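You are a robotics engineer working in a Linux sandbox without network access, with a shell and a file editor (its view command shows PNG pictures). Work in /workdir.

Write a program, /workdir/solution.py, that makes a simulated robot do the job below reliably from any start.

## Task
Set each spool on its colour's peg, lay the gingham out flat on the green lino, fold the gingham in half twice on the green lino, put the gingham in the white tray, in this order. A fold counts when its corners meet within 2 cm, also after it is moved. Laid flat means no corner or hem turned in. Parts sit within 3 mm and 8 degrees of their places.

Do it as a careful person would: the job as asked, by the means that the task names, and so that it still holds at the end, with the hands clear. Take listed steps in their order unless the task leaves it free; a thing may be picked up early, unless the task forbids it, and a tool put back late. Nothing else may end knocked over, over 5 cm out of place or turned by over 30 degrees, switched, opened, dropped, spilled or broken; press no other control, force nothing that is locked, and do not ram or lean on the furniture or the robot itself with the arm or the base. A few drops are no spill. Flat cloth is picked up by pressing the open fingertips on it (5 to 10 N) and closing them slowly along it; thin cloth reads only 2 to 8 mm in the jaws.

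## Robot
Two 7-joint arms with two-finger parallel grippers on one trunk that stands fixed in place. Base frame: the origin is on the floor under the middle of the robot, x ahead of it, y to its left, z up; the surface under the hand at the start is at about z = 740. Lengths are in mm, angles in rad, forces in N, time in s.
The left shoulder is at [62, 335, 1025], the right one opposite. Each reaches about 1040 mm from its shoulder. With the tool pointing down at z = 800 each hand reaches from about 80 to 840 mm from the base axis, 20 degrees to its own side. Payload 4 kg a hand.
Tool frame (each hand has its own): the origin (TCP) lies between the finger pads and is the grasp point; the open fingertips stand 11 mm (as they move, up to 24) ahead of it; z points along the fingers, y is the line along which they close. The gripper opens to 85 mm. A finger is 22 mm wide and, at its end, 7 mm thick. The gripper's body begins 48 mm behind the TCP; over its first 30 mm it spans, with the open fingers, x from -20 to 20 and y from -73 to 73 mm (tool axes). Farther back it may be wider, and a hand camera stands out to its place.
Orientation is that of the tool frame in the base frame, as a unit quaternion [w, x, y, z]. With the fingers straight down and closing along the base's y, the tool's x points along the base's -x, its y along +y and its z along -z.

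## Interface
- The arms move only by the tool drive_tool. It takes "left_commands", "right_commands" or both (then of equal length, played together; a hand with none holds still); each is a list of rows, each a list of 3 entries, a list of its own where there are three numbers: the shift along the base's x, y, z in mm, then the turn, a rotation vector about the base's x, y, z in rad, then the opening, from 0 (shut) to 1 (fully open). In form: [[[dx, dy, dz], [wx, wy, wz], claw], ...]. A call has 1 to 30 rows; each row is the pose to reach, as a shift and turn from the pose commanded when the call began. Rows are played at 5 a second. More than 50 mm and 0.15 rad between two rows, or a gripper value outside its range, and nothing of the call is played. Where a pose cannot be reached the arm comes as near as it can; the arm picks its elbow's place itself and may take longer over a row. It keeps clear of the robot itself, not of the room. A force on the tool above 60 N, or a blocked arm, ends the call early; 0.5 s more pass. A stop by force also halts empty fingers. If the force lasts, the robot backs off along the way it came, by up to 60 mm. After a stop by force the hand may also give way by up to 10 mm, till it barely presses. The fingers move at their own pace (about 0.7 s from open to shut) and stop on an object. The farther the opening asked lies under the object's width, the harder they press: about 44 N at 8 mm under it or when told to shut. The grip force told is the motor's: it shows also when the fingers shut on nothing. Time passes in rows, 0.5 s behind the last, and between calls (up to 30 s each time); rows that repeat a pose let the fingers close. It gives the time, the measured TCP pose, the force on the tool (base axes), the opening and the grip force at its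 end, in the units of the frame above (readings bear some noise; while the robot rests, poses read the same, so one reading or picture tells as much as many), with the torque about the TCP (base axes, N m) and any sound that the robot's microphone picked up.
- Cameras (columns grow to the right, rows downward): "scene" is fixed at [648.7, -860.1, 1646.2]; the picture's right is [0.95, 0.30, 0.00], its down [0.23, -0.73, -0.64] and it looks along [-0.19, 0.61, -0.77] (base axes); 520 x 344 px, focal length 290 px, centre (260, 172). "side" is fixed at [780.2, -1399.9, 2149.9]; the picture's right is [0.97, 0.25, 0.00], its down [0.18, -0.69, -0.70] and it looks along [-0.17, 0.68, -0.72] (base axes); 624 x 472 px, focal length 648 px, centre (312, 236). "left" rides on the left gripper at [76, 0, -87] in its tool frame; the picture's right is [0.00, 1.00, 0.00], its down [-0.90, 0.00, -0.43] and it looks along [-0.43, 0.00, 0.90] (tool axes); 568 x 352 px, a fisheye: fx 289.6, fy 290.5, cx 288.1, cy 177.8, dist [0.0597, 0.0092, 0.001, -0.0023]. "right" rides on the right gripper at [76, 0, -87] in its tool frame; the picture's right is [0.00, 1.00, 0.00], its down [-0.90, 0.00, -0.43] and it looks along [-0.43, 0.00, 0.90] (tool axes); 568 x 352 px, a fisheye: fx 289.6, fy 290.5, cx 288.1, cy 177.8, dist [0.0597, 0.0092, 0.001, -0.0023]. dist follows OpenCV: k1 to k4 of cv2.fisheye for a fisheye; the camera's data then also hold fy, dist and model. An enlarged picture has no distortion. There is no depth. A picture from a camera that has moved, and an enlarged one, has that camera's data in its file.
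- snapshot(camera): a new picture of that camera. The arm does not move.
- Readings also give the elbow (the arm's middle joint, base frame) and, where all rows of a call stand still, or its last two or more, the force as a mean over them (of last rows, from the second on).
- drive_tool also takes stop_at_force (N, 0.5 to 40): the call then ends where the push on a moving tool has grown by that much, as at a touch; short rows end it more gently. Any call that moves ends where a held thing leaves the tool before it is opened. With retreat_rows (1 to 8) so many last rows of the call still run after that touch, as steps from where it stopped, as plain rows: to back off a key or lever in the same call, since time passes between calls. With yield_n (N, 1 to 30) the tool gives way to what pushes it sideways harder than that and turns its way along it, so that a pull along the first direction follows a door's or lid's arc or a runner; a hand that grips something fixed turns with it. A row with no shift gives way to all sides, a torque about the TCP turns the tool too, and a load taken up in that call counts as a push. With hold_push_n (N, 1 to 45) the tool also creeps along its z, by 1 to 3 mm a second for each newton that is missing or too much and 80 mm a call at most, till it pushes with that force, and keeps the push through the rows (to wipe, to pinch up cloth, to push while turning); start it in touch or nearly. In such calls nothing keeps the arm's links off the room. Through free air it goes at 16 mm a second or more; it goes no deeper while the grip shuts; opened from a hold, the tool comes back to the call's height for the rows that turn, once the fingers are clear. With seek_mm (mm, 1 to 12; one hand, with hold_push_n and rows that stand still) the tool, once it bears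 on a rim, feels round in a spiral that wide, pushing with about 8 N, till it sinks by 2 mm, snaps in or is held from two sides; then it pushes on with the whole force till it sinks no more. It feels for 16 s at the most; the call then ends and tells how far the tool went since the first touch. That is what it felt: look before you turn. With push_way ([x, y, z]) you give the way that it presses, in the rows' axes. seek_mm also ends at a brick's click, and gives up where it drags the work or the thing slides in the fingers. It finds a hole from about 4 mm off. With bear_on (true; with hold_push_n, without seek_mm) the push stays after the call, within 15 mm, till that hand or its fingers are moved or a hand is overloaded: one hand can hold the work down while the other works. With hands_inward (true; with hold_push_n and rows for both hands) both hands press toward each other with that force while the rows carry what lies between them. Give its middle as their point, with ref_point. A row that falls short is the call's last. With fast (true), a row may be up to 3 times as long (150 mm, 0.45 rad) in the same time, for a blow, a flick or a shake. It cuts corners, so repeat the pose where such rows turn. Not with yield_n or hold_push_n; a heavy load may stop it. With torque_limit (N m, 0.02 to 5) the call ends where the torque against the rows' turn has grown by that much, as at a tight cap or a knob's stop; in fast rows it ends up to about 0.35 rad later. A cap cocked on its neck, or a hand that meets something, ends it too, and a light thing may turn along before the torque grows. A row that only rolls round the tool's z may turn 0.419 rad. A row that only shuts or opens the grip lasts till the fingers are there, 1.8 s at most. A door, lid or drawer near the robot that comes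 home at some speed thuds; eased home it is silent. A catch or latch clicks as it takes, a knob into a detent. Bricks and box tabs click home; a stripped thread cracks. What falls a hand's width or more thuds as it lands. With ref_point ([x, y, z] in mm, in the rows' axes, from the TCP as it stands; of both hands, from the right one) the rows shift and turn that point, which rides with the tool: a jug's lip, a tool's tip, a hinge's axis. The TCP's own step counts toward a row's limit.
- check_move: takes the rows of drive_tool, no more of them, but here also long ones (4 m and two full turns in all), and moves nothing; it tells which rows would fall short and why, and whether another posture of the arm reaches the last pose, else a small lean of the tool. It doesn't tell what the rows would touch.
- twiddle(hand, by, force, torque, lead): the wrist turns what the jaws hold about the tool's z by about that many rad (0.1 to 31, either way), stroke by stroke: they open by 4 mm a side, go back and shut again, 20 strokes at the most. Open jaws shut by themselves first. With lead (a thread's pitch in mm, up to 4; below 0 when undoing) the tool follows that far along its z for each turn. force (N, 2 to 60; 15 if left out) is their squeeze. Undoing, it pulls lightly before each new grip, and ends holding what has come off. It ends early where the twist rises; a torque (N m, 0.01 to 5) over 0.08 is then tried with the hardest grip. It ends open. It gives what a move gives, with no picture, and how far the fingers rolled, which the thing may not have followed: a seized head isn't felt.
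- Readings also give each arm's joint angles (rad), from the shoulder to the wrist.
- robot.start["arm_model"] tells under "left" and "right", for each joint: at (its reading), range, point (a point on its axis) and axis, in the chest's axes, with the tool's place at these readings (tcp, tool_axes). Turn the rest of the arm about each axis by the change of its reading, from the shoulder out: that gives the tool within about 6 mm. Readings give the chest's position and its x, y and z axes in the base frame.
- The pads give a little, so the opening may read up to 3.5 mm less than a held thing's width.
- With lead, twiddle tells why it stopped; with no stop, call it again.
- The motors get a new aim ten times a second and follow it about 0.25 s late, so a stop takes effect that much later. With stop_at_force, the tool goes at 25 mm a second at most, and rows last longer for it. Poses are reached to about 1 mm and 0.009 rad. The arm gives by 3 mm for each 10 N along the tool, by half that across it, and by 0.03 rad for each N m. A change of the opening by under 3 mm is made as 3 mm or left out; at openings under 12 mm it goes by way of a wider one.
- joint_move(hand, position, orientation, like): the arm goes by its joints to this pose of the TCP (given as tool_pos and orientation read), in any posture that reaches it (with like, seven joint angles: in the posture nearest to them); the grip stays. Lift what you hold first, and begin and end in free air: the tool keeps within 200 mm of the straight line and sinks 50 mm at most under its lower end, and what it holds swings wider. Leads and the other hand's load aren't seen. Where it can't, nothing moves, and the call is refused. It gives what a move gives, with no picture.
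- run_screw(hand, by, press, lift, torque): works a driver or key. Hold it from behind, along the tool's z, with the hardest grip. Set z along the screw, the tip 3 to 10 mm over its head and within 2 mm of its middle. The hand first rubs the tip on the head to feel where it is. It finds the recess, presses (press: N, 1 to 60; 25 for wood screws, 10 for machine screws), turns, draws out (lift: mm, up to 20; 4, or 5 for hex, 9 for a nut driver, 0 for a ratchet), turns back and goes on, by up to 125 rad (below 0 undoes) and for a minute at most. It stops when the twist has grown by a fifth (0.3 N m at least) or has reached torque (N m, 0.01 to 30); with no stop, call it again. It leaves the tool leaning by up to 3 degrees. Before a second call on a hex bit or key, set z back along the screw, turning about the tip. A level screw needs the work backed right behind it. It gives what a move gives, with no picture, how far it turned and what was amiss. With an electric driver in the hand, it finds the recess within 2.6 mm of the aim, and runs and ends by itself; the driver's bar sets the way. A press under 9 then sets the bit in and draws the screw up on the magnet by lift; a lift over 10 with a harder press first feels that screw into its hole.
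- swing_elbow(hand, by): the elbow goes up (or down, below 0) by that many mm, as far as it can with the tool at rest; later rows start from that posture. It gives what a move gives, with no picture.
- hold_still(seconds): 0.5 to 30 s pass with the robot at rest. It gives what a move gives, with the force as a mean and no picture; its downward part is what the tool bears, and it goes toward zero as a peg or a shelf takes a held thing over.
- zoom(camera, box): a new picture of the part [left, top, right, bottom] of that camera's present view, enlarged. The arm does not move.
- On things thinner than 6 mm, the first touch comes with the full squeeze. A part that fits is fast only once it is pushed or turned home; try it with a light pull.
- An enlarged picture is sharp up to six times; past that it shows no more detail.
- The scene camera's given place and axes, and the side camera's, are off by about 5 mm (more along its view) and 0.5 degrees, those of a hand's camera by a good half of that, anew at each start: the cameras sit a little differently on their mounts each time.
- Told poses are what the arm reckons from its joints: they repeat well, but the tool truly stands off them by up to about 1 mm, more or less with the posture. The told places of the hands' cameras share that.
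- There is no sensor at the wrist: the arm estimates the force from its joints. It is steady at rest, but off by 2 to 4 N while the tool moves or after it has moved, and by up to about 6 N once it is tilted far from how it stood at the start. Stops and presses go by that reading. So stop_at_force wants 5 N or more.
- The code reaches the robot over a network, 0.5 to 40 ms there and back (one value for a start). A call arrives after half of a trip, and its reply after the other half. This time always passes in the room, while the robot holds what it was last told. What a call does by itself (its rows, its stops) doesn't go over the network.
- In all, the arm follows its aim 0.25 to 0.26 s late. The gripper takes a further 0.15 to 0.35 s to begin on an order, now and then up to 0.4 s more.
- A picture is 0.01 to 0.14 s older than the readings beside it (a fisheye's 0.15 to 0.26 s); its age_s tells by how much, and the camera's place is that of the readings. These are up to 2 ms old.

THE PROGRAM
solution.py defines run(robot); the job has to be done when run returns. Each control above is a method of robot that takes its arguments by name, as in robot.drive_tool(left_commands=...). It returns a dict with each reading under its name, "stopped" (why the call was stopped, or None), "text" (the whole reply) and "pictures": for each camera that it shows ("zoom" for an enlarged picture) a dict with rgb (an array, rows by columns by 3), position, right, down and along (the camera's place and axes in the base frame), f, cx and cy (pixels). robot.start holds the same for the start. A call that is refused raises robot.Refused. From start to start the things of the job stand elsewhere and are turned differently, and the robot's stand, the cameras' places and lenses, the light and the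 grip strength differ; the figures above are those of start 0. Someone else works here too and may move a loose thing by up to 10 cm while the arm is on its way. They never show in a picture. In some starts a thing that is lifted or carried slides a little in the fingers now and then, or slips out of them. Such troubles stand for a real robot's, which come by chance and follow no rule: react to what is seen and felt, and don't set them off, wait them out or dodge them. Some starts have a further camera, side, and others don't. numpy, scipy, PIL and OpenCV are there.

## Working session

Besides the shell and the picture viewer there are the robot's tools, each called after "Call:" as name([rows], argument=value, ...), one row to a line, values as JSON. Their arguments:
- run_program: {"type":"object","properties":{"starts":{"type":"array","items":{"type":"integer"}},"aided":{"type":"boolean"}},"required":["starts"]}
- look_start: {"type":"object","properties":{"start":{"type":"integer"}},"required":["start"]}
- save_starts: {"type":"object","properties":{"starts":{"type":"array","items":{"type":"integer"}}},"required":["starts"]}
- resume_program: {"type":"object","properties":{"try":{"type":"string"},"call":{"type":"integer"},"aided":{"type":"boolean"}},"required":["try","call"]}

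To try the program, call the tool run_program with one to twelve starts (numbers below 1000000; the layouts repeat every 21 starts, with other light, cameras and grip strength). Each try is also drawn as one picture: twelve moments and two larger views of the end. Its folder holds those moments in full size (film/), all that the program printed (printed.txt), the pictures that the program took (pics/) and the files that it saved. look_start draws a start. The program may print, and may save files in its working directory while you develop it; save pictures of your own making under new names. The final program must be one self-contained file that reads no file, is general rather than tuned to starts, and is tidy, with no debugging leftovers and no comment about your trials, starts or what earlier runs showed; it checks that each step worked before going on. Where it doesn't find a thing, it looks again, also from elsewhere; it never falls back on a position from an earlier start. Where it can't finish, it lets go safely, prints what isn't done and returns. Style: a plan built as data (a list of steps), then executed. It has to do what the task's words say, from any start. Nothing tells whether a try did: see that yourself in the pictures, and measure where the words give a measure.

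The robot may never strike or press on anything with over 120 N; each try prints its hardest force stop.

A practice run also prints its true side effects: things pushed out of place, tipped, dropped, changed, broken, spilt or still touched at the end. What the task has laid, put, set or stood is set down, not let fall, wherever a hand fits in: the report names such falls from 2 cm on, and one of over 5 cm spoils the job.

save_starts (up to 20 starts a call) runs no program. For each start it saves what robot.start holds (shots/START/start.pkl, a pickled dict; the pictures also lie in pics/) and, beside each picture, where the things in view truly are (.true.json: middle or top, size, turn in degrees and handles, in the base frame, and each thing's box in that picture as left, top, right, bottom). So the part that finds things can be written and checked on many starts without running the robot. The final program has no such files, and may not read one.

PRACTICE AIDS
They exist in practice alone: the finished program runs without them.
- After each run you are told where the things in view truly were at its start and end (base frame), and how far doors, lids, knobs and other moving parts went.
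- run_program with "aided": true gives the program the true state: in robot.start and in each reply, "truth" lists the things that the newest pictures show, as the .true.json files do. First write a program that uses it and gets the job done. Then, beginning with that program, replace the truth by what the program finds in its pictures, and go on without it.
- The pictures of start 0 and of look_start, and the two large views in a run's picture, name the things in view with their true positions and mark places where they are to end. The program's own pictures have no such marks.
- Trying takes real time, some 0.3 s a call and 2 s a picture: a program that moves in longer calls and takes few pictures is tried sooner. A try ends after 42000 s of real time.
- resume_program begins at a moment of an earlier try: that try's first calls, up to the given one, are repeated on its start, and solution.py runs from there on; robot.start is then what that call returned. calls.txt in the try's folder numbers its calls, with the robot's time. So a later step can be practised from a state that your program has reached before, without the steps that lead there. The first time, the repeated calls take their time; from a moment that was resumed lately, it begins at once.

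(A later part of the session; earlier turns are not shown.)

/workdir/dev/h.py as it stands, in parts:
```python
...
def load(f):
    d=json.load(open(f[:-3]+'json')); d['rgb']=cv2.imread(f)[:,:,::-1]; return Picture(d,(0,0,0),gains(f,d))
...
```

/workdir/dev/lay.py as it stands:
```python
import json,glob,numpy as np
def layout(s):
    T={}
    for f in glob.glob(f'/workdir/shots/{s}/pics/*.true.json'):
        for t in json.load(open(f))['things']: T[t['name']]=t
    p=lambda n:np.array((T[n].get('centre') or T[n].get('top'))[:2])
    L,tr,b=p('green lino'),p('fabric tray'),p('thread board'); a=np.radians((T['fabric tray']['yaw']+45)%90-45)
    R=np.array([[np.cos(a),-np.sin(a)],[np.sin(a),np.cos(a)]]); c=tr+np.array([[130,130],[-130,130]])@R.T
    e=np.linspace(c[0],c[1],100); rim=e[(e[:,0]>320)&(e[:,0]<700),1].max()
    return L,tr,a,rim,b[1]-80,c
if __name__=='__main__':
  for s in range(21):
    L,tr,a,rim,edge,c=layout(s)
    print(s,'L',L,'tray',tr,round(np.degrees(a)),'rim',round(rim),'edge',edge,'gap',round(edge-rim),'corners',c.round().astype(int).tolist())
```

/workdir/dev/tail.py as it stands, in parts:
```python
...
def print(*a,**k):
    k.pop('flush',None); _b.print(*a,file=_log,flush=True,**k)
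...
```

```bash
cd /workdir && cat dev/bench.py dev/seecloth.py && cat dev/full.py dev/x.py dev/clog.py dev/log.py dev/tail.py dev/e43.py; grep "NOT OK" -A3 runs/111_start8/log.txt | cut -c1-600
```

```text
# ---------------------------------------------------------------- the hands at the table

LOOK_LEAN = 0.245
CLEAR_Z = TABLE + 125
HOME_POSTURE = [-0.3, 0.25, -0.25, 1.55, 0.05, 1.38, 0.0]


class Trouble(Exception):
    """A move or a grip did not go as it should."""


def hand_shape(pose):
    """Balls (x, y, z, radius) that fill the hand."""
    half, tip = pose.width / 2, tip_ahead(pose.width)
    finger = [(x, half + 4.5, tip - back, 4.5) for x in (-7, 0, 7) for back in (4.5, 12)]
    finger += [(x, half + 8, tip - back, 8) for x in (-4, 4) for back in (22, 34)]
    finger += [(0, half + 16, -28, 16), (0, 25 + half / 2, -55, 22)]
    body = [(0, 0, -70, 25), (0, 0, -105, 45), (0, 0, -150, 48), (0, 0, -200, 48), (0, 0, -260, 50),
            (76, 0, -98, 28), (50, 0, -125, 28), (-45, 0, -135, 26)]
    balls = np.concatenate([finger, np.array(finger) * [1, -1, 1, 1], body])
    return np.column_stack([pose.p + balls[:, :3] @ pose.axes.T, balls[:, 3]])


def clearance(view, levels, pose):
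    """The hand's least distance from the things in levels, which maps a height to the distance from those that high."""
    balls, least = hand_shape(pose), 1e3
    for height, distance in levels.items():
        over = np.maximum(balls[:, 2] - height, 0)
        low = over < balls[:, 3]
        if low.any():
            least = min(least, (view.at(distance, balls[low, :2]) - np.sqrt(balls[low, 3] ** 2 - over[low] ** 2)).min())
    return least


def eye_pose(hand, xy, height, yaw=None, width=FULL_OPENING):
    """The pose in which the hand's camera looks down on this place from that height over the table."""
    yaw = mid_yaw(hand, xy) if yaw is None else easy_yaw(hand, xy, yaw)
    pose = Pose((0, 0, 0), yaw, -LOOK_LEAN * toward(yaw), width)
    pose = pose.but(p=at(xy, TABLE + height) - pose.axes @ CAMERA_AT)
    wrist = pose.p - HAND_LENGTH * pose.axes[:, 2] - SHOULDER[hand]
    return pose.shifted(unit(wrist) * (np.clip(norm(wrist), 285, 690) - norm(wrist)))


def parked(hand):
    place = np.array([400.0, side_of(hand) * 480, TABLE + 330])
    return Pose(place, mid_yaw(hand, place))


class Bench:
    """The robot's hands and cameras, and what they have seen of the table."""

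    def __init__(self, robot):
        self.robot, self.arms = robot, Arms(robot)
        self.offsets, self.gains = {hand: np.zeros(3) for hand in HANDS}, {}
        self.overview, self.table = [], None

    def move(self, paths, **options):
        if not self.arms.move(paths, **options):
            raise Trouble(self.arms.last["stopped"] or "a pose is out of reach")

    def go(self, hand, *poses, **options):
        self.move({hand: poses}, **options)

    def travel(self, hand, goal, height=CLEAR_Z):
        """Goes to the goal by a way that stays over what is on the table."""
        now = self.arms.pose(hand)
        rise, fall = (pose.but(p=at(pose.p, max(pose.p[2], height))) for pose in (now, goal))
        steps = [rise] if now.p[2] < height - 5 else []
        steps += [within_reach(hand, rise.blend(fall, t)) for t in (0.25, 0.5, 0.75)] + [fall]
        if goal.p[2] < height:
            steps += [fall.blend(goal, t) for t in (0.4, 0.7, 0.88, 1)]
        self.go(hand, *steps)

    def travel_both(self, goals):
        """Takes the hands to their goals together, over what is on the table."""
        paths = {}
        for hand, goal in goals.items():
            rise, fall = (pose.but(p=at(pose.p, max(pose.p[2], CLEAR_Z))) for pose in (self.arms.pose(hand), goal))
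            paths[hand] = [within_reach(hand, rise.blend(fall, t)) for t in (0, 0.25, 0.5, 0.75)]
            paths[hand] += [fall, fall.blend(goal, 0.5), fall.blend(goal, 0.85), goal]
        self.move(paths)

    def picture(self, hand, box=ABOVE_FINGERS):
        self.arms.rest()
        shot = self.robot.zoom(camera=hand, box=list(box))["pictures"]["zoom"]
        if hand not in self.gains:
            self.gains[hand] = white_balance(shot["rgb"])
        return Picture(shot, self.offsets[hand], self.gains[hand])

    def look(self, hand, xy, height, yaw=None, box=ABOVE_FINGERS):
        self.travel(hand, eye_pose(hand, xy, height, yaw))
        return self.picture(hand, box)

    def park(self, hand):
        """Takes the hand out of the other one's way."""
        if norm(self.arms.pose(hand).p - parked(hand).p) > 20:
            self.travel(hand, parked(hand))

    def lift_clear(self, hand):
        """Raises the hand well over everything on the table, its fingers pointing down."""
        now = self.arms.pose(hand)
        if now.p[2] < TABLE + 240:
            first = now.but(p=now.p + 45 * UP, lean=now.lean * min(1, 0.8 / max(norm(now.lean), 0.1)))
            middle = mid_yaw(hand, now.p)
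            high = Pose(at(now.p, TABLE + 260), np.clip(now.yaw, middle - 2, middle + 2), width=now.width)
            self.arms.go(hand, first, reachable(hand, within_reach(hand, high)))

    def swing_to(self, hand, pose):
        """Goes by the joints to this pose high over the table, the elbow up and a little outward."""
        self.lift_clear(hand)
        x, y, z, w = Rotation.from_matrix(pose.axes).as_quat()
        try:
            self.arms.last = self.robot.joint_move(hand=hand, position=pose.p.tolist(), orientation=[w, x, y, z],
                                                   like=HOME_POSTURE)
        except self.robot.Refused:
            self.arms.go(hand, pose)

    def go_home(self):
        for hand in HANDS:
            self.lift_clear(hand)
        for hand in sorted(HANDS, key=lambda h: self.arms.pose(h).p[0]):
            self.swing_to(hand, parked(hand))

    def untwist(self):
        """Goes home if an arm has worked itself into a twisted posture."""
        for hand in HANDS:
            _, shoulder, upper_arm, _, forearm, wrist, _ = self.arms.last[hand + "_joint angles"]
            if max(abs(upper_arm), abs(forearm)) > 1.2 or wrist < 0 or shoulder < -0.45:
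                print(stamp(), "untwist", hand, self.arms.last[hand + "_joint angles"])  # dev
                return self.go_home()

    def look_with_both(self, places, height):
        """A wide picture from each hand, the cameras on the inner side."""
        self.travel_both({hand: eye_pose(hand, xy, height, np.pi / 2 + np.pi * (hand == "right"))
                          for hand, xy in zip(HANDS, places)})
        return [self.picture(hand, WIDE) for hand in HANDS]

    def survey(self):
        """Looks the whole table over and finds the lino."""
        self.map_table(self.look_with_both(((530, 330), (530, -230)), 500) +
                       self.look_with_both(((530, 50), (530, -510)), 500))

    def get_ready(self):
        self.go_home()
        self.survey()
        self.calibrate()

    def calibrate(self):
        """Measures where the hands' cameras sit, against bare lino."""
        for hand in HANDS:
            self.park(other(hand))
            reach = np.linalg.norm(self.table.xy - SHOULDER[hand][:2], axis=-1)
            aim = self.free_place(self.table, (480, 0), (reach < 570) & (self.table.xy[..., 0] > 380)) + [60, 0]
            self.travel(hand, Pose(at(aim, TABLE + 130), easy_yaw(hand, aim, np.pi, 2 * np.pi)))
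            self.offsets[hand] = camera_offset(self.picture(hand, FINGERTIPS))
        for hand, picture in zip(itertools.cycle(HANDS), self.overview):
            picture.eye = picture.eye + self.offsets[hand] @ picture.axes
        self.map_table(self.overview)
        self.park("right")

    def map_table(self, pictures):
        self.overview, self.table = pictures, Map(pictures, TABLE, (540, -85), np.array([400, 640]), 2.0)
        view = self.table
        patches = [patch for patch in view.outlines(view.grown(view.grown(view.lino, -8), 8)) if area(patch) > 60 ** 2]
        if not patches or area(patches[0]) < 300 ** 2:
            raise Trouble("the green lino is not in sight")
        self.lino = view.filled(cv2.boxPoints(cv2.minAreaRect(np.vstack(patches).astype(np.float32))))

    def on_lino(self, xy, margin=0.0):
        return self.table.at(self.table.grown(self.lino, margin), xy) > 0.5

    def free_place(self, view, near, allowed, ignored=False):
        """A place on the lino with plenty of room round it, drawn toward near."""
        bare = view.grown(view.grown(view.lino | ignored, 3), -3) & self.on_lino(view.xy)
        merit = np.minimum(view.distance(~bare), 130) - 0.15 * np.linalg.norm(view.xy - near, axis=-1)
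        return view.xy[np.unravel_index(np.where(allowed, merit, -1e4).argmax(), merit.shape)]


def within_reach(hand, pose):
    """The pose, raised if that takes the wrist far enough from the shoulder."""
    wrist = pose.p - HAND_LENGTH * pose.axes[:, 2] - SHOULDER[hand]
    return pose.shifted(UP * max(np.sqrt(max(275 ** 2 - wrist[:2] @ wrist[:2], 0)) - wrist[2], 0) * (norm(wrist) < 275))


def off_shoulder(hand, pose):
    """The pose, leaning about its TCP toward the shoulder as far as it takes to keep the wrist from there."""
    inward = unit(SHOULDER[hand][:2] - pose.p[:2])
    for angle in np.arange(0, 0.6, 0.03):
        trial = pose.but(lean=pose.lean + angle * inward)
        if norm(trial.p - HAND_LENGTH * trial.axes[:, 2] - SHOULDER[hand]) > 275:
            return trial
    return pose


# ---------------------------------------------------------------- finding the cloth

SIDE, CHECK = 360.0, 21.7
FROM_SIDE, FROM_HEM = 45.0, 10.0


class Hem:
    """A place at the cloth's edge, the way the edge runs there and the way into the cloth."""

    def __init__(self, xy, along, inward):
        self.xy, self.along, self.inward = xy, along, inward


class Corner:
    """A tip of an outline, the edges a little way from it, and how much it looks like a flat true corner (0 to 1)."""

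    def __init__(self, xy, hems, quality):
        self.xy, self.hems, self.quality = xy, hems, quality

    def hem_toward(self, xy):
        return max(self.hems, key=lambda hem: hem.along @ (xy - self.xy))


def evenly(outline):
    """The outline as smooth points a millimetre apart, counterclockwise."""
    closed = np.vstack([outline, outline[:1]])
    closed[:-1] = np.mean([np.roll(outline, k, 0) for k in range(-2, 3)], 0)
    closed[-1] = closed[0]
    run = np.concatenate([[0], np.cumsum(np.linalg.norm(np.diff(closed, axis=0), axis=1))])
    points = np.column_stack([np.interp(np.arange(0, run[-1]), run, closed[:, i]) for i in (0, 1)])
    return points if cv2.contourArea(points.astype(np.float32), oriented=True) > 0 else points[::-1]


def fit_edge(points):
    """The middle of the points, the way they run and how far they stray from that line."""
    middle = points.mean(0)
    _, spread, axes = np.linalg.svd(points - middle, full_matrices=False)
    return middle, axes[0] * np.sign(axes[0] @ (points[-1] - points[0])), spread[1] / np.sqrt(len(points))


def crossing(a, e, b, f):
    """Where the line through a along e meets the line through b along f."""
    return a + e * np.linalg.lstsq(np.column_stack([e, -f]), b - a, rcond=None)[0][0]


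def tint_at(view, places):
    tint = view.at(np.log(view.rgb[..., 0] / view.rgb[..., 2]), places)
    return tint - tint.mean()


def checks_along(view, xy, edges):
    """The share of the pattern at a corner that is made up of stripes along its two edges."""
    places = lattice(*[np.arange(3, 44)] * 2)
    tint = tint_at(view, xy + places @ np.array(edges))
    powers = [max(abs(np.mean(tint * np.exp(2j * np.pi * places[:, i] / (CHECK * k)))) ** 2 for k in (0.89, 0.945, 1))
              for i in (0, 1)]
    return 4 * np.sqrt(powers[0] * powers[1]) / max(tint.var(), 1e-4)


def stripes(view, xy, way, inward, depth):
    """The stripes that run inward from this place, as a wave along that way: 1j if one begins there, -1j if one ends."""
    places = lattice(np.linspace(-CHECK, CHECK, 44, endpoint=False), np.arange(4, depth))
    return np.mean(tint_at(view, xy + places @ np.array([way, inward])) * np.exp(2j * np.pi * places[:, 0] / CHECK))


def find_corners(view, outline):
    """The outline's tips, those most like a true corner first."""
    points = evenly(outline)
    ahead, behind = (np.roll(points, k, 0) - points for k in (-22, 22))
    angle = np.arctan2(ahead[:, 0] * behind[:, 1] - ahead[:, 1] * behind[:, 0], np.sum(ahead * behind, 1)) % (2 * np.pi)
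    sharpest = np.min([np.roll(angle, k) for k in range(-22, 23)], 0)
    corners = []
    for i in np.flatnonzero((angle <= sharpest) & (angle < 2.4)):
        def edges(first, last):
            return [fit_edge(points[(i + s * np.arange(first, last)) % len(points)]) for s in (1, -1)]

        (a, e, stray_e), (b, f, stray_f) = edges(7, 44)
        meet = crossing(a, e, b, f)
        blunt = np.linalg.norm(points - meet, axis=1).min()
        xy = meet if blunt < 7 else points[i]
        shape = np.exp(-(e @ f / 0.45) ** 2 - (max(stray_e, stray_f) / 2.5) ** 2 - (max(blunt - 2.5, 0) / 5) ** 2)
        beside = lattice([-9], np.arange(-9, 30, 3))
        free = view.at(view.seen & (view.warmth < 0.11), xy + np.vstack([beside, beside[:, ::-1]]) @ np.array([e, f]))
        hems = [Hem(middle + way * (FROM_SIDE - (middle - xy) @ way), way, s * across(way))
                for s, (middle, way, _) in zip((1, -1), edges(20, 75))]
        corners.append(Corner(xy, hems, shape * free.mean() ** 2 * checks_along(view, xy, (e, f))))
    return sorted(corners, key=lambda corner: -corner.quality)


class Sheet:
    """The four-sided figure that fits an outline, and how far the outline falls short of it."""

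    def __init__(self, outline):
        points = evenly(outline)
        corners = cv2.boxPoints(cv2.minAreaRect(points.astype(np.float32))).astype(float)
        corners = np.array(sorted(corners, key=lambda corner: heading(corner - points.mean(0))))
        for band in (40, 15, 8):
            lines = []
            for a, b in zip(corners, np.roll(corners, -1, 0)):
                along, inside = (points - a) @ (b - a) / norm(b - a) ** 2, (points - a) @ across(unit(b - a))
                near = (abs(along - 0.5) < 0.42) & (abs(inside) < band)
                lines.append(fit_edge(points[near])[:2] if near.sum() > 30 else (a, unit(b - a)))
            corners = np.array([crossing(*lines[i - 1], *lines[i]) for i in range(4)])
        self.corners, self.middle, self.area = corners, corners.mean(0), area(outline)
        self.sides = np.linalg.norm(np.roll(corners, -1, 0) - corners, axis=1)
        rims = [np.linspace(corners[i - 1], corners[i], 80) for i in range(4)]
        self.flaw = -min(cv2.pointPolygonTest(points.astype(np.float32), tuple(p), True) for p in np.vstack(rims))

    def is_flat(self):
        return self.sides.min() > SIDE - 12 and self.flaw < 8 and 0.995 < self.area / SIDE ** 2 < 1.1

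    def edge_middles(self, way):
        """The middles of the four edges, counterclockwise from the one that lies that way."""
        middles = (self.corners + np.roll(self.corners, -1, 0)) / 2
        return np.roll(middles, -np.argmax(middles @ way), 0)

    def extent(self, way):
        """The lengths of the two sides that run most nearly that way."""
        first = np.argmax((np.roll(self.corners, -1, 0) - self.corners) @ way / self.sides)
        return self.sides[[first, first - 2]]

SKIP=(); LIM=1000
def dev_plan(robot,plan):
    B=CUR['B']=plan[0].act.__self__; B.robot=B.arms.robot=Spy(robot); LIMIT[0]=LIM
    if 1 in SKIP: plan[1]=plan[1]._replace(act=plan[1].act.__self__.find_stand)
    return [s for i,s in enumerate(plan) if i==1 or i not in SKIP]
def miss():
    if 'gingham' not in TRUTH: return ''
    T=TC(); D=np.linalg.norm(T[:,None]-T[None],axis=-1); return np.round(np.sort(D[np.triu_indices(4,1)])).astype(int).tolist()
def top(view): cv2.imwrite(f"t{TRUTH.get('call',0):03d}.jpg",view.rgb[::-1,:,::-1].clip(0,255).astype(np.uint8))
def peek(B,hands=HANDS,box=(204,130,372,298)):
    cv2.imwrite(f"p{TRUTH.get('call',0):03d}.jpg",np.hstack([cv2.resize(B.robot.zoom(camera=h,box=list(box))['pictures']['zoom']['rgb'][:,:,::-1],(330,330),interpolation=cv2.INTER_AREA) for h in hands]))
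def glance(B,xy,half=170):
    if not GL: return
    for cam in GL:
        s=CAMS[cam]; d=at(xy,TABLE+30)-s['position']; u=np.array([d@s['right'],d@s['down']])/(d@s['along'])*s['f']+[s['cx'],s['cy']]; r=half*s['f']/(d@s['along'])
        cv2.imwrite(f"p{TRUTH.get('call',0):03d}.jpg",cv2.resize(B.robot.zoom(camera=cam,box=[int(v) for v in (*(u-r),*(u+r))])['pictures']['zoom']['rgb'][:,:,::-1],(330,330),interpolation=cv2.INTER_AREA))
GL=()
CAMS={'side':dict(position=np.array([780.2,-1399.9,2149.9]),right=np.array([.97,.25,0]),down=np.array([.18,-.69,-.70]),along=np.array([-.17,.68,-.72]),f=648,cx=312,cy=236)}
import os
def TC(): return np.array(TRUTH['gingham']['own_corners'],float)
KNOWN={'8':([-.2,1.4,-3.8],[.8,3.2,.1],[510.,-47]),'18':([1.5,-2.5,0],[-.8,1.4,1.7],[510.,-93])}
RUN=int(os.getcwd().split('/')[-1][:3])
def start(robot):
    B=begin(robot,2000); l,r,p=KNOWN[os.getcwd().split('start')[-1].split('_')[0]]; B.offsets={'left':np.array(l),'right':np.array(r)}
    C=Cloth(B); C.place=np.array(p); C.far_end=780; return B,C,B.arms
PICS=[]
def peek(B,hands=HANDS,box=(204,130,372,298)):
    for h in hands:
        PICS.append(cv2.resize(B.robot.zoom(camera=h,box=list(box))['pictures']['zoom']['rgb'][:,:,::-1],(330,330),interpolation=cv2.INTER_AREA))
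def wide(B,xy,half=230,cam='side'):
    s=B.robot.start['pictures'].get(cam) or SIDECAM
    d=np.array(xy,float)-s['position']; u=np.array([d@s['right'],d@s['down']])/(d@s['along'])*s['f']+[s['cx'],s['cy']]; r=half*s['f']/(d@s['along'])
    PICS.append(cv2.resize(B.robot.zoom(camera=cam,box=[int(v) for v in (*(u-r),*(u+r))])['pictures']['zoom']['rgb'][:,:,::-1],(330,330),interpolation=cv2.INTER_AREA))
def top(view): PICS.append(cv2.resize(np.ascontiguousarray(view.rgb[::-1,:,::-1].clip(0,255).astype(np.uint8)),(330,330),interpolation=cv2.INTER_AREA))
def dump(cols=5):
    P=PICS+[np.zeros_like(PICS[0])]*(-len(PICS)%cols)
    cv2.imwrite('peek.jpg',np.vstack([np.hstack(P[i:i+cols]) for i in range(0,len(P),cols)]))
def miss():
    T=TC(); D=np.linalg.norm(T[:,None]-T[None],axis=-1); return np.round(np.sort(D[np.triu_indices(4,1)])).astype(int).tolist()

def gtruth():
    g=TRUTH.get('gingham')
    return (np.round(g['own_corners']).astype(int).tolist(),g['lies_open']) if g else None
SHOWN=[0]; CUR={}
def show(view,outline,corners,tag=''):
    im=np.ascontiguousarray(view.rgb[:,:,::-1].clip(0,255).astype(np.uint8)); px=lambda p:tuple(np.round((np.array(p[:2])-view.origin)/view.grain).astype(int).tolist())
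    cv2.polylines(im,[np.round((outline-view.origin)/view.grain).astype(np.int32)],True,(255,0,0),1)
    g=gtruth()
    for t in g[0] if g else []: cv2.circle(im,px(t),6,(255,0,255),2)
    im=np.ascontiguousarray(im[::-1])
    for c in corners:
        if c.quality>0.04:
            x,y=px(c.xy-24*unit(c.hems[0].along+c.hems[1].along)); cv2.putText(im,'%d'%(100*c.quality),(x-12,len(im)-y+6),0,0.75,(0,255,255),2)
    SHOWN[0]+=1; big=len(im)>280
    cv2.imwrite(f"{'v' if big else 'c'}{TRUTH.get('call',0):03d}.jpg",im)
    print(stamp(),'see' if big else ' close',[(np.round(c.xy).astype(int).tolist(),round(float(c.quality),2))+((round(min(norm(c.xy-t[:2]) for t in g[0])),) if g else ()) for c in corners[:4 if big else 1] if c.quality>0.04],g[1] if g and big else '')
def state(tag):
    r=CUR['B'].arms.last; i=lambda v:np.round(v).astype(int).tolist()
    print(stamp(),tag,*[f"{h[0]}{i(r[h+'_tool_pos'])} w{r[h+'_gripper_width']}" for h in HANDS if CUR['B'].arms.asked[h]<30],*(gtruth() or ()))
FINE=[0]
def ENOUGH(): return FINE[0]>=0
def begin(robot,limit):
    LIMIT[0]=limit; B=CUR['B']=Bench(Spy(robot)); return B

import time, pickle
np.set_printoptions(precision=1,suppress=True,linewidth=170)
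TRUTH={}; LIMIT=[1e9]
class Spy:
    def __init__(self,robot): self.r=robot; self.start=robot.start; self.Refused=robot.Refused; self.n=0; self.keep(robot.start)
    def keep(self,r):
        for t in r.get('truth') or []: TRUTH[t['name']]=t
        if 'clock' in r: TRUTH['clock']=r['clock']
        for h in HANDS:
            if h+'_elbow' in r and r[h+'_elbow'][2]<960: print(stamp(),'ELBOW',h,r[h+'_elbow'])
        return r
    def __getattr__(self,k):
        f=getattr(self.r,k)
        def g(**kw):
            if TRUTH.get('clock',0)>LIMIT[0]: raise SystemExit
            self.n+=1; TRUTH['call']=self.n; return self.keep(f(**kw))
        return g
def stamp(): return f"[{TRUTH.get('call',0)} t{TRUTH.get('clock',0):.0f}]"
def note(S,spool,grasp,room):
    T=[(norm(np.array(t['centre'][:2])-spool.xy),n,t) for n,t in TRUTH.items() if 'spool' in n]
    tr=''
    if T: _,n,t=min(T); tr=f"{n[:5]} T{t['tilt']} z{t['centre'][2]} err{spool.xy-t['centre'][:2]}"
    print(stamp(),'spool',spool.xy,None if spool.axis is None else round(np.degrees(heading(spool.axis))),tr,grasp.use,'yaw',round(grasp.pose.yaw,2),'lean',grasp.lean,'w',grasp.width,'room',round(room,1))
_move=Arms.move
def _m(self,paths,**kw):
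    ok=_move(self,paths,**kw)
    if not ok and not ('stop_at_force' in kw and self.last['stopped'] and 'as much as' in self.last['stopped']):
        print(stamp(),'  NOT OK',{h:(np.round(p[-1].p),round(p[-1].yaw,2),np.round(p[-1].lean,2),np.round(self.pose(h).p),round(self.pose(h).yaw,2),self.last[h+'_joint angles']) for h,p in paths.items()},str(self.last['stopped'])[:160],[l[:200] for l in self.last['text'].split('\n') if not l.startswith(('left_','right_','chest','clock')) and 'joints allow' not in l][:2])
    return ok
Arms.move=_m

import builtins as _b, traceback as _tb
_log=open('log.txt','w')
def print(*a,**k):
    k.pop('flush',None); _b.print(*a,file=_log,flush=True,**k)
_run=run
def run(robot):
    try: _run(robot)
    except SystemExit: print('ABORT')
    except Exception: print(_tb.format_exc()); _b.print('EXC')
SKIP=(); LIM=1400
def P0(t): return [(0,44,t),(0,33,t),(0,24,t),(0,14,.6*t),(0,5,0)]
def P1(t): return [(35,44,t),(25,28,t),(22,16,t),(15,10,.5*t),(0,6,0)]
VARS=[dict(w=31,s=30.5,path=P1(.3)),dict(w=38,s=30.5,path=P1(.3)),dict(w=35,s=30.5,path=P0(.4))]
V={}; VN=[int(os.getcwd().split('start')[-1])]
def vary():
    VN[0]+=1; V.update(VARS[VN[0]%len(VARS)]); print('  var',VN[0]%len(VARS))
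[4 t338]   NOT OK {'left': (array([ 319., -217.,  771.]), 0.0, array([0.1, 0.1]), array([ 314., -162.,  874.]), 0.0, [1.573, 0.848, 0.836, 1.374, -0.553, 1.169, 2.429])} None ['left hand out of reach, approached as far as the arm can: row 7 (row 7: the arm would meet the other arm; short by 28.0 mm and 0.017 rad)']
Traceback (most recent call last):
  File "solution.py", line 1872, in run
    try: _run(robot)
```

```bash
cd /workdir; sed -n 1,135p dev/fold_v3.py; cat dev/e46.py; cat dev/r.sh; grep -v "^ " runs/106_start8/log.txt | cut -c1-260 | head -30
```

```text
# ---------------------------------------------------------------- folding

FOLD_WIDTH, FOLD_LEAN = 44.0, 0.3
SECOND_PINCHES = ((7, 32), (11, 35), (5, 30), (14, 40), (8, 33))
FOLD_DRAG, FOLD_STROKE = 285.0, 20.0
TOW_WIDTH, TOW_DEPTH, TOW_TILT = 32.0, 4.0, 0.17
HELD_AHEAD, TRAILER, STEER = 12.0, 152.0, np.pi / 4


def leaning(hand, pose, way):
    """The pose, leaning that way about its fingertips as far as the arm needs."""
    for angle in np.arange(0, 0.7, 0.02):
        trial = pose.but(lean=angle * way).shifted(np.sin(angle) * at(-tip_ahead(pose.width) * way, 11))
        if in_reach(hand, trial, 20):
            return trial
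    return pose


def on_edge(xy, yaw, inward, depth, width):
    """The pose that leans inward, with the outer corners of the fingertips just over the cloth, that far from its edge."""
    along, tip_face = at(np.sin(FOLD_LEAN) * inward, -np.cos(FOLD_LEAN)), at(np.cos(FOLD_LEAN) * inward, np.sin(FOLD_LEAN))
    corner = at(xy + depth * inward, TABLE + 10)
    return Pose(corner - tip_ahead(width) * along + 11 * tip_face, yaw, FOLD_LEAN * inward, width)


def held_point(pose):
    return pose.p + HELD_AHEAD * pose.axes[:, 2]


def tow_path(hitch, facing, goal, beyond):
    """The places and headings of a towed cloth's front that bring it, straight, that far beyond the goal."""
    path = []
    for _ in range(80):
        axle = hitch - TRAILER * toward(facing)
        error = wrap(heading(goal - axle) - facing)
        left = beyond - (hitch - goal) @ toward(facing) if abs(error) < 0.5 else 1e3
        if left < 1:
            break
        step, steer = min(20.0, left), np.clip(5 * error, -STEER, STEER)
        hitch, facing = hitch + step * toward(facing + steer), facing + step * np.sin(steer) / TRAILER
        path.append((hitch, facing, left - step))
    return path


class Folder:
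    """Folds the flat cloth by lifting its middle line and laying it down to one side, and tows it into the tray."""

    def __init__(self, cloth, tray):
        self.cloth, self.tray, self.bench, self.arms = cloth, tray, cloth.bench, cloth.arms
        self.spine_way = self.depth = self.breadth = None

    def middle_line(self, turn):
        """Each hand's end of the cloth's middle line that runs most nearly that way from right to left, and its heading."""
        ends = dict(zip(HANDS, self.cloth.sheet.edge_middles(toward(turn))[::2]))
        return ends, turn + wrap(heading(ends["left"] - ends["right"]) - turn)

    def lay_over(self, yaws, lean, line, turn, end, way):
        """Lifts the cloth till both halves hang, turns the line of the hands and lays the cloth down going that way."""
        arms, move, sheet = self.arms, self.cloth.move_abreast, self.cloth.sheet
        left, right = (held_point(arms.pose(hand)) for hand in HANDS)
        middle, gap, start = (left + right)[:2] / 2, norm(left - right) + 2, end - FOLD_DRAG * way
        self.depth, self.breadth = sheet.extent(across(toward(line))).mean() / 2, sheet.extent(toward(line)).mean()
        self.spine_way, hangs = way, self.depth - 6

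        def stage(xy, height, angle):
            poses = {}
            for hand in HANDS:
                outward = side_of(hand) * toward(angle)
                place = at(xy + gap / 2 * outward, TABLE + height)
                pose = reachable(hand, Pose(place + HELD_AHEAD * UP, angle + yaws[hand], -lean * outward, 0))
                poses[hand] = off_shoulder(hand, pose.shifted(place - held_point(pose)))
            return poses

        top = hangs + 42
        move([stage(middle, height, line) for height in (110, top)], step=30)
        move([stage(middle + t * (start - middle), top, line + t * (turn - line)) for t in np.linspace(0, 1, 7)[1:]], step=35)
        arms.rest(1.0)
        state("hang")  # dev
        self.cloth.check_hold(HANDS)
        move([stage(end - back * way, height, turn) for back, height in
              ((FOLD_DRAG, hangs + 6), (FOLD_DRAG - 105, hangs - 27), (FOLD_STROKE + 25, 38), (FOLD_STROKE - 5, 19))], step=25)
        state(f"laid {miss()}")  # dev
        arms.grip({hand: 34 for hand in HANDS})
        self.cloth.press(HANDS, 3)
        self.cloth.bear({hand: [arms.pose(hand).shifted(at(FOLD_STROKE * way, 0))] for hand in HANDS}, 3)
        arms.move({hand: [arms.pose(hand).shifted(at(8 * way, rise)) for rise in (25, 60)] for hand in HANDS}, step=20)
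        self.check_fold(self.cloth.inspect(end - self.depth / 2 * way)[0])

    def check_fold(self, outline):
        """Layers that do not lie on each other make the outline larger than half the cloth."""
        self.cloth.sheet = sheet = Sheet(outline)
        deeper, broader = sheet.extent(self.spine_way) - self.depth, sheet.extent(across(self.spine_way)) - self.breadth
        state(f"FOLD deeper {deeper} broader {broader} flaw {sheet.flaw:.1f} miss {miss()}")  # dev
        if abs(deeper).max() > 14 or abs(broader).max() > 18 or sheet.flaw > 15:
            raise Trouble("the corners do not meet")

    def fold_once(self):
        """Lifts the cloth by the middles of its near and far hems and lays it down sideways."""
        low, high = self.cloth.strip
        side = 1 if low + high < 0 else -1
        end = max((low if side > 0 else -high) + 25, -240) + FOLD_DRAG
        slant = side * max(end - 50, 0) / 420
        turn, yaws = (1 - side) * np.pi / 2, {hand: (1 + side) * np.pi / 2 for hand in HANDS}
        ends, line = self.middle_line(turn)
        self.cloth.pinch({hand: leaning(hand, over_table(ends[hand] - FROM_HEM * side_of(hand) * toward(line), line + yaws[hand],
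                                                         FOLD_WIDTH), side_of(hand) * toward(line)) for hand in HANDS})
        self.lay_over(yaws, 0, line, turn + slant, np.array([self.cloth.place[0] - 100 * abs(slant), side * end]),
                      toward(side * np.pi / 2 + slant))

    def second_lane(self):
        """Where the second fold is to lie, and facing which way, so that one bend leads from there into the tray."""
        tray, y = self.tray, min(self.cloth.strip[1] - 120, 165)
        aside = across(tray.way)

        def spine(way):
            return tray.middle[0] + way * TRAILER - (way * TRAILER + (y - TRAILER - tray.middle[1]) * aside[1]) / aside[0]

        if spine(1) > 490:
            return np.array([np.clip(spine(1), 220 + FOLD_DRAG, 620), y]), toward(0)
        return np.array([min(max(spine(-1), self.cloth.near_end + 130), self.cloth.far_end - FOLD_DRAG), y]), toward(np.pi)

    def holds_all_layers(self, hand):
        """Whether lino shows right under the lifted pleat, as it does not if a layer was left behind."""
        picture, pose = self.bench.picture(hand, FINGERTIPS), self.arms.pose(hand)
        inward = unit(pose.lean)
        places = held_point(pose)[:2] + lattice(np.arange(-4, 4.1), np.arange(-2, 2.1, 0.5)) @ np.array([across(inward), inward])
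        red, green, _ = picture.sample(np.array([at(xy, TABLE + 3) for xy in places]))[0].reshape(9, -1, 3).mean(1).T
        print("  under", " ".join(f"{v:.2f}" for v in np.log((red + 3) / (green + 3))))  # dev
        return self.cloth.holds([hand]) and np.min((red + 3) / (green + 3)) < 1.05

    def fold_twice(self):
        """Lifts the strip by the middles of its long edges, with a pinch so narrow that it takes both layers."""
        cloth, yaws = self.cloth, {"left": np.pi, "right": 0.0}
def run(robot):
    global GL; GL=('side',)
    B=begin(robot,3000); l,r,p=KNOWN[os.getcwd().split('start')[-1]]; B.offsets={'left':np.array(l),'right':np.array(r)}
    B.arms.rest(); B.survey(); S=Spools(B); B.park('right'); S.find_stand()
    T=Tray(B); C=Cloth(B,S,T); F=Folder(C,T); C.make_room()
    F2.update(VAR.get(RUN,{}))
    if RUN==106:
        C.sheet=Sheet(C.find()[0]); state(f'flat {C.sheet.sides}'); F.fold_once()
    else:
        C.sheet=Sheet(C.inspect(np.array([420.,-47]))[0]); state(f'strip {C.sheet.sides}')
    F.fold_twice()
VAR={}
#!/bin/bash
# short logs and pictures of runs
cd /workdir; date; F=""
for r in "$@"; do echo "-- $r"; grep -E "strip|hem|pinched|hang|FOLD|TRAY|Trouble|could|Error|NOT OK" runs/${r}_start*/log.txt | cut -c1-190 | head -14
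F="$F $(ls runs/${r}_start*/[vpt][0-9]*.jpg | awk -F/ '{print substr($3,2) " " $0}' | sort | cut -d' ' -f2 | head -${M:-12})"; done
python3 - $F <<'P'
import cv2,numpy as np,sys
import os; T=[]; S=int(os.environ.get("S",240))
for f in sys.argv[1:]:
    i=cv2.imread(f)
    if '/v' in f: i=i[170:-170,170:-170]
    for k in range(round(i.shape[1]/i.shape[0])): T.append(cv2.resize(i[:,k*i.shape[0]:(k+1)*i.shape[0]],(S,S),interpolation=cv2.INTER_AREA))
import os; n=int(os.environ.get("N",8)); T+=[T[0]*0]*(-len(T)%n); cv2.imwrite('view/m.png',np.vstack([np.hstack(T[i:i+n]) for i in range(0,len(T),n)]))
P
[25 t278] place [510. -47.] (np.float64(-269.0), np.float64(173.0)) 310.0 780.0
[29 t286] tray [ 478.2 -429.3] -73.57378122327819 {'name': 'white tray', 'centre': [476.0, -430.0, 755.0], 'size': [260.0, 260.0, 30.0], 'yaw': -73.0, 'tilt': 0, 'foot_top_z': [740.0, 770.0]}
[34 t293] see [([331, 134], 0.83, 2), ([701, 127], 0.82, 3), ([701, -228], 0.82, 3), ([330, -221], 0.74, 1)] 0.98
[34 t293] flat [379.2 355.3 372.5 351.5] [[333, 134, 741], [330, -222, 743], [699, -229, 741], [699, 125, 746]] 0.98
[43 t308] pinched l[517, 120, 790] w2.8 r[515, -214, 791] w2.4 [[351, 133, 741], [345, -224, 743], [685, -231, 741], [686, 124, 746]] 0.91
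[45 t313] hang l[691, 118, 976] w2.8 r[690, -211, 975] w2.4 [[678, 126, 777], [683, -223, 777], [698, -230, 777], [705, 118, 782]] 0.11
[46 t317] laid [5, 9, 352, 355, 358, 361] l[355, 121, 772] w2.8 r[355, -215, 771] w2.4 [[526, 128, 742], [525, -230, 741], [529, -233, 742], [527, 122, 748]] 0.49
[55 t327] see [([321, -226], 0.81, 186), ([513, -232], 0.81, 2), ([511, 131], 0.7, 5), ([317, 124], 0.33, 189)] 0.5
[55 t327] FOLD deeper [3.  4.7] broader [-5.   8.7] flaw 6.3 miss [5, 9, 352, 354, 359, 361] [[506, 129, 742], [507, -230, 741], [511, -232, 742], [508, 122, 748]] 0.5
[61 t341] pinched l[422, -208, 788] w2.8 [[506, 123, 742], [503, -231, 741], [490, -238, 742], [508, 111, 748]] 0.49
[66 t346] laid [14, 45, 57, 226, 241, 252] l[418, 108, 769] w2.8 [[508, 132, 741], [513, -120, 741], [493, 101, 786], [510, 121, 749]] 0.32
[74 t355] FOLD deeper [  4.9 116.8] broader [56.7 -3.1] flaw 36.7 miss [7, 12, 15, 241, 252, 255] l[417, 137, 828] w23.6 [[509, 145, 742], [512, -107, 741], [505, 148, 747], [511, 134, 746]] 0.32
Traceback (most recent call last):
<run_path>.Trouble: the corners do not meet
```

```bash
cd /workdir && cat dev/see.py | sed -n 1,175p
```

```text
# ---------------------------------------------------------------- pictures

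TABLE = 740.0
LINO = np.array([121.0, 145.0, 120.0])
CAMERA_AXES = np.array([[0, 1, 0], [-0.9025, 0, -0.4306], [-0.4306, 0, 0.9025]])
ABOVE_FINGERS, WIDE, FINGERTIPS = (168, 0, 408, 240), (112, 0, 464, 352), (144, 64, 432, 352)


def lookup(image, pixels):
    """The image's values at these (column, row) places."""
    pixels = np.asarray(pixels, np.float32)
    grid = pixels.reshape(-1, pixels.shape[-2], 2)
    values = cv2.remap(image, grid, None, cv2.INTER_LINEAR, borderMode=cv2.BORDER_REPLICATE)
    return values.reshape(pixels.shape[:-1] + image.shape[2:])


def blur(image, sigma):
    return cv2.GaussianBlur(image.astype(np.float32), (0, 0), sigma)


def circle(count):
    angles = np.arange(count) * 2 * np.pi / count
    return np.stack([np.cos(angles), np.sin(angles)], -1)


def lattice(*ranges):
    return np.stack(np.meshgrid(*ranges, indexing="ij"), -1).reshape(-1, len(ranges))


class Picture:
    """An enlarged picture of a hand's camera, which truly sits off its told place by offset."""

    def __init__(self, shot, offset, gains):
        self.rgb = np.minimum(shot["rgb"] * gains, 255).astype(np.float32)
        self.axes = np.array([shot["right"], shot["down"], shot["along"]])
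        self.eye = np.array(shot["position"]) + np.array(offset) @ self.axes
        self.f, self.centre = shot["f"], np.array([shot["cx"], shot["cy"]])

    def sample(self, points):
        """The colours at these points, and whether each shows in the picture clear of the fingers."""
        seen_from = (points - self.eye) @ self.axes.T
        slopes = seen_from[..., :2] / np.maximum(seen_from[..., 2:], 1)
        pixels = slopes * self.f + self.centre
        inside = np.all((pixels > 1) & (pixels < len(self.rgb) - 2), -1)
        clear = (slopes[..., 1] < 0.11) | ((abs(slopes[..., 0]) < 0.27) & (slopes[..., 1] < 0.55))
        return lookup(self.rgb, pixels), inside & clear

    def onto(self, point, z):
        """Where the line of sight through this point crosses the height z."""
        ray = point - self.eye
        return (self.eye + ray * (z - self.eye[2]) / ray[2])[:2]


def camera_offset(picture):
    """How far a hand's camera sits off its told place (its own axes), from the outline of the open pads."""
    half, tip, face = 11.3, 9.7, 42.6
    edge = [((x, face, tip), (0, 0, 1)) for x in np.linspace(-7, 7, 8)]
    edge += [((-half, face, z), (-1, 0, 0)) for z in np.linspace(tip - 24, tip - 4, 8)]
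    edge += [((half, face + y, tip), (0.3, 0, 0.3)) for y in np.linspace(0.5, 2.5, 6)]
    points, outward = np.concatenate([edge, np.array(edge) * [1, -1, 1]]).transpose(1, 0, 2)
    light = np.log(blur(picture.rgb[..., 1], 1.5) + 10)

    def light_at(places, offsets):
        seen = ((places - CAMERA_AT) @ CAMERA_AXES.T)[None] - offsets[:, None]
        return lookup(light, seen[..., :2] / seen[..., 2:] * picture.f + picture.centre)

    best = np.zeros(3)
    for span, count, step in ((9, 29, 2.5), (1.5, 13, 1.2), (0.5, 11, 1.0)):
        offsets = best + lattice(*[np.linspace(-span, span, count)] * 3)
        contrast = light_at(points + step * outward, offsets) - light_at(points - step * outward, offsets)
        best = offsets[np.clip(contrast, -0.2, 0.6).mean(1).argmax()]
    return best


def lino_colour(*samples):
    """The lino's colour in the first of these sets of colours that shows enough of it."""
    for rgb in samples:
        red, green, blue = rgb.T
        greenish = (green > 0.54 * (red + blue)) & (abs(red / (green + 1) - 0.85) < 0.23) & (abs(blue / (green + 1) - 0.8) < 0.17)
        if (greenish & (green > 40)).sum() > 0.03 * len(rgb):
            return np.median(rgb[greenish & (green > 40)], 0)
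    return LINO


def white_balance(rgb):
    """The gains that take the colour cast out of a camera, from a picture that shows the lino."""
    gains = LINO / lino_colour(np.asarray(rgb, np.float32)[::3, ::3].reshape(-1, 3))
    return gains / gains.min()


class Map:
    """Pictures laid onto a level plane; each place shows the picture that was taken nearest to it."""

    def __init__(self, pictures, z, middle, half, grain=1.0):
        self.z, self.grain, self.origin = z, grain, np.array(middle[:2], float) - half
        xs, ys = (self.origin[i] + np.arange(0, 2 * np.broadcast_to(half, 2)[i], grain) for i in (0, 1))
        self.xy = np.stack(np.meshgrid(xs, ys), -1)
        points = np.dstack([self.xy, np.full(self.xy.shape[:2], z)])
        self.rgb, best = np.zeros(points.shape, np.float32), np.full(points.shape[:2], np.inf)
        ground = np.ones_like(self.rgb)
        for picture in pictures:
            rgb, seen = picture.sample(points)
            far = np.linalg.norm(points - picture.eye, axis=-1)
            better = seen & (far < best)
            self.rgb[better], best[better] = rgb[better], far[better]
            ground[better] = lino_colour(rgb[seen][::7], picture.rgb[::5, ::5].reshape(-1, 3))
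        self.seen = np.isfinite(best)
        self.rgb = blur(self.rgb, 0.7) + 1
        self.hue, self.saturation, self.light = cv2.split(cv2.cvtColor(self.rgb, cv2.COLOR_RGB2HSV))
        self.ground = blur(ground, 0.7) + 1
        tint = np.log(self.rgb / self.ground)
        self.shade = np.exp(tint[..., 1])
        glare = (self.rgb[..., 0] > 248) | ((self.rgb[..., 0] > 215) & (self.shade > 1.26))
        self.warmth = np.maximum(tint[..., 0] - tint[..., 1], np.where(glare, 0.2, -np.inf)).astype(np.float32)
        self.lino = self.seen & self.hued(65, 195, 0.05) & (self.warmth < 0.11) & (self.shade > 0.3)

    def hued(self, low, high, saturation):
        return ((self.hue - low) % 360 < (high - low) % 360) & (self.saturation > saturation)

    def colour(self, name):
        """Where the map shows this colour of thread or disc."""
        return self.seen & {
            "red": self.hued(335, 14, 0.35),
            "green": self.hued(95, 165, 0.3) & (self.warmth < -0.17),
            "blue": self.hued(200, 250, 0.35),
            "yellow": self.hued(39, 72, 0.4),
            "black": (self.saturation < 0.25) & (self.shade < 0.72) & (self.warmth > 0.08),
        }[name]

    def at(self, image, xy):
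        xy = np.asarray(xy, float)
        return lookup(image.astype(np.float32), (np.atleast_2d(xy) - self.origin) / self.grain).reshape(
            xy.shape[:-1] + image.shape[2:])

    def distance(self, mask):
        """How far each place is from the mask."""
        return np.minimum(cv2.distanceTransform((~mask).astype(np.uint8), cv2.DIST_L2, 5), 1e4) * self.grain

    def grown(self, mask, by):
        return self.distance(mask) <= by if by > 0 else self.distance(~mask) > -by

    def box(self, middle, way, half_length, half_width):
        offset = self.xy - middle
        return (abs(offset @ way) <= half_length) & (abs(offset @ across(way)) <= half_width)

    def spot(self, middle, radius):
        return np.linalg.norm(self.xy - middle, axis=-1) <= radius

    def outlines(self, mask):
        """The outline of each patch in the mask, the largest first."""
        found, _ = cv2.findContours(mask.astype(np.uint8), cv2.RETR_EXTERNAL, cv2.CHAIN_APPROX_NONE)
        return [self.origin + c[:, 0] * self.grain for c in sorted(found, key=cv2.contourArea, reverse=True)]

    def filled(self, outline):
        mask = np.zeros(self.seen.shape, np.uint8)
        cv2.fillPoly(mask, [np.round((outline - self.origin) / self.grain).astype(np.int32)], 1)
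        return mask > 0

    def gingham(self, wood=False):
        """Where the map shows cloth with orange and pale checks; where wood is known to lie, only well inside the checks."""
        warm = self.seen & (self.warmth > 0.11) & (self.shade > 0.35)
        orange = warm & self.hued(8, 36, 0.2) & (self.saturation > blur(self.saturation, 9 / self.grain) + 0.12)
        pale = warm & (self.shade > 0.9) & (self.saturation < blur(self.saturation, 9 / self.grain) - 0.08)
        checked = np.minimum(blur(orange, 12 / self.grain), blur(pale, 12 / self.grain)) > 0.07
        core = self.grown(self.grown(checked & warm, -14), 14)
        cloth = warm & self.grown(core, 14) & (self.grown(core, -10) | np.logical_not(wood))
        return np.any([self.filled(outline) for outline in self.outlines(cloth)] + [np.zeros_like(cloth)], 0)


def area(outline):
    return cv2.contourArea(outline.astype(np.float32))
```

```bash
cd /workdir && sed -n 135,160p dev/fold_v3.py; python3 dev/lay.py 2>/dev/null | head -30; grep -n "gingham" runs/106_start8/printed.txt | head -5 | cut -c1-600; cat shots/8/pics/000_scene.true.json 2>/dev/null | python3 -c "
import json,sys
d=json.load(sys.stdin)
print(type(d)); 
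for t in (d if isinstance(d,list) else d.get('things',[])):
    if 'gingham' in str(t.get('name')): print(t)
"
```

```text
        cloth, yaws = self.cloth, {"left": np.pi, "right": 0.0}
        ends, line = self.middle_line(np.pi / 2)
        for hand in sorted(HANDS, key=lambda h: -ends[h] @ self.spine_way):
            for depth, width in SECOND_PINCHES:
                pose = on_edge(ends[hand], line + yaws[hand], -side_of(hand) * toward(line), depth, width)
                if cloth.gather({hand: pose}, 10) and self.holds_all_layers(hand):
                    break
                peek(self.bench, [hand])  # dev
                cloth.put_back({hand: pose})
            else:
                raise Trouble("the fingers do not take both layers")
        peek(self.bench)  # dev
        self.lay_over(yaws, FOLD_LEAN, line, np.pi / 2, *self.second_lane())

    def find_square(self, near):
        """The outline of the folded cloth that lies about there, on the lino or in the tray."""
        tray = self.tray
        view = Map([self.bench.look("right", near, 400, box=WIDE)], TABLE + 6, near, 230)
        in_tray, at_tray = (view.box(tray.middle, tray.way, half, half) for half in (TRAY_INSIDE, TRAY_HALF + 22))
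        white = np.percentile(view.saturation[in_tray & view.seen], 25) if (in_tray & view.seen).any() else 0
        cloth = view.gingham((self.bench.table.at(self.cloth.wood, view.xy) > 0.5) & ~in_tray)
        cloth &= ~at_tray | (view.saturation > white + 0.11)
        outlines = view.outlines(view.grown(view.grown(view.grown(view.grown(cloth, -2), 10), -20), 12))
        top(view)  # dev
        if not outlines or area(outlines[0]) < 100 ** 2:
            raise Trouble("the folded gingham is not where it was")
0 L [540. -85.] tray [ 432. -390.] 10 rim -239 edge 175.0 gap 414 corners [[537, -239], [281, -285]]
1 L [540. -35.] tray [ 425. -282.] -11 rim -130 edge 225.0 gap 355 corners [[577, -179], [322, -130]]
2 L [590. -35.] tray [ 474. -397.] 7 rim -252 edge 225.0 gap 477 corners [[587, -252], [329, -284]]
3 L [ 540. -135.] tray [ 403. -512.] -3 rim -378 edge 125.0 gap 503 corners [[540, -389], [280, -375]]
4 L [490. -85.] tray [ 360. -432.] -8 rim -295 edge 175.0 gap 470 corners [[507, -321], [249, -285]]
5 L [ 490. -185.] tray [ 417. -521.] 2 rim -387 edge 75.0 gap 462 corners [[542, -387], [283, -396]]
6 L [540. -85.] tray [ 441. -406.] 6 rim -263 edge 175.0 gap 438 corners [[557, -263], [298, -290]]
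7 L [ 540. -135.] tray [ 437. -395.] -3 rim -259 edge 125.0 gap 384 corners [[574, -272], [314, -258]]
8 L [590. -85.] tray [ 476. -430.] 17 rim -268 edge 175.0 gap 443 corners [[562, -268], [314, -344]]
9 L [540. -85.] tray [ 415. -396.] 9 rim -247 edge 175.0 gap 422 corners [[523, -247], [266, -288]]
10 L [540. -35.] tray [ 446. -301.] -17 rim -139 edge 225.0 gap 364 corners [[608, -215], [360, -139]]
11 L [ 590. -185.] tray [ 445. -460.] -2 rim -326 edge 75.0 gap 401 corners [[579, -335], [320, -326]]
12 L [540. -35.] tray [ 441. -362.] 18 rim -198 edge 225.0 gap 423 corners [[524, -198], [277, -279]]
13 L [ 490. -135.] tray [ 412. -477.] 5 rim -336 edge 125.0 gap 461 corners [[530, -336], [271, -359]]
14 L [490. -35.] tray [ 392. -366.] 13 rim -210 edge 225.0 gap 435 corners [[489, -210], [236, -269]]
15 L [540. -85.] tray [ 429. -419.] 0 rim -289 edge 175.0 gap 464 corners [[559, -289], [299, -289]]
16 L [490. -35.] tray [ 423. -409.] -1 rim -277 edge 225.0 gap 502 corners [[555, -281], [295, -277]]
17 L [ 590. -185.] tray [ 503. -484.] 1 rim -352 edge 75.0 gap 427 corners [[631, -352], [371, -356]]
18 L [ 490. -135.] tray [ 385. -453.] -9 rim -311 edge 125.0 gap 436 corners [[534, -345], [277, -304]]
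19 L [490.  15.] tray [ 369. -353.] -4 rim -219 edge 275.0 gap 494 corners [[508, -232], [248, -214]]
20 L [540. -85.] tray [ 461. -389.] -4 rim -250 edge 175.0 gap 425 corners [[600, -268], [340, -250]]
<class 'dict'>
{'name': 'gingham', 'centre': [778.0, 235.0, 759.0], 'corners': [[653.0, 309.0, 744.0], [798.0, 100.0, 763.0], [864.0, 233.0, 755.0], [794.0, 349.0, 742.0]], 'top_z': 795.0, 'own_corners': [[781.0, 200.0, 742.0], [794.0, 108.0, 756.0], [798.0, 100.0, 763.0], [672.0, 289.0, 741.0]], 'lies_open': 0.27, 'box': [181, 267, 268, 344]}
```

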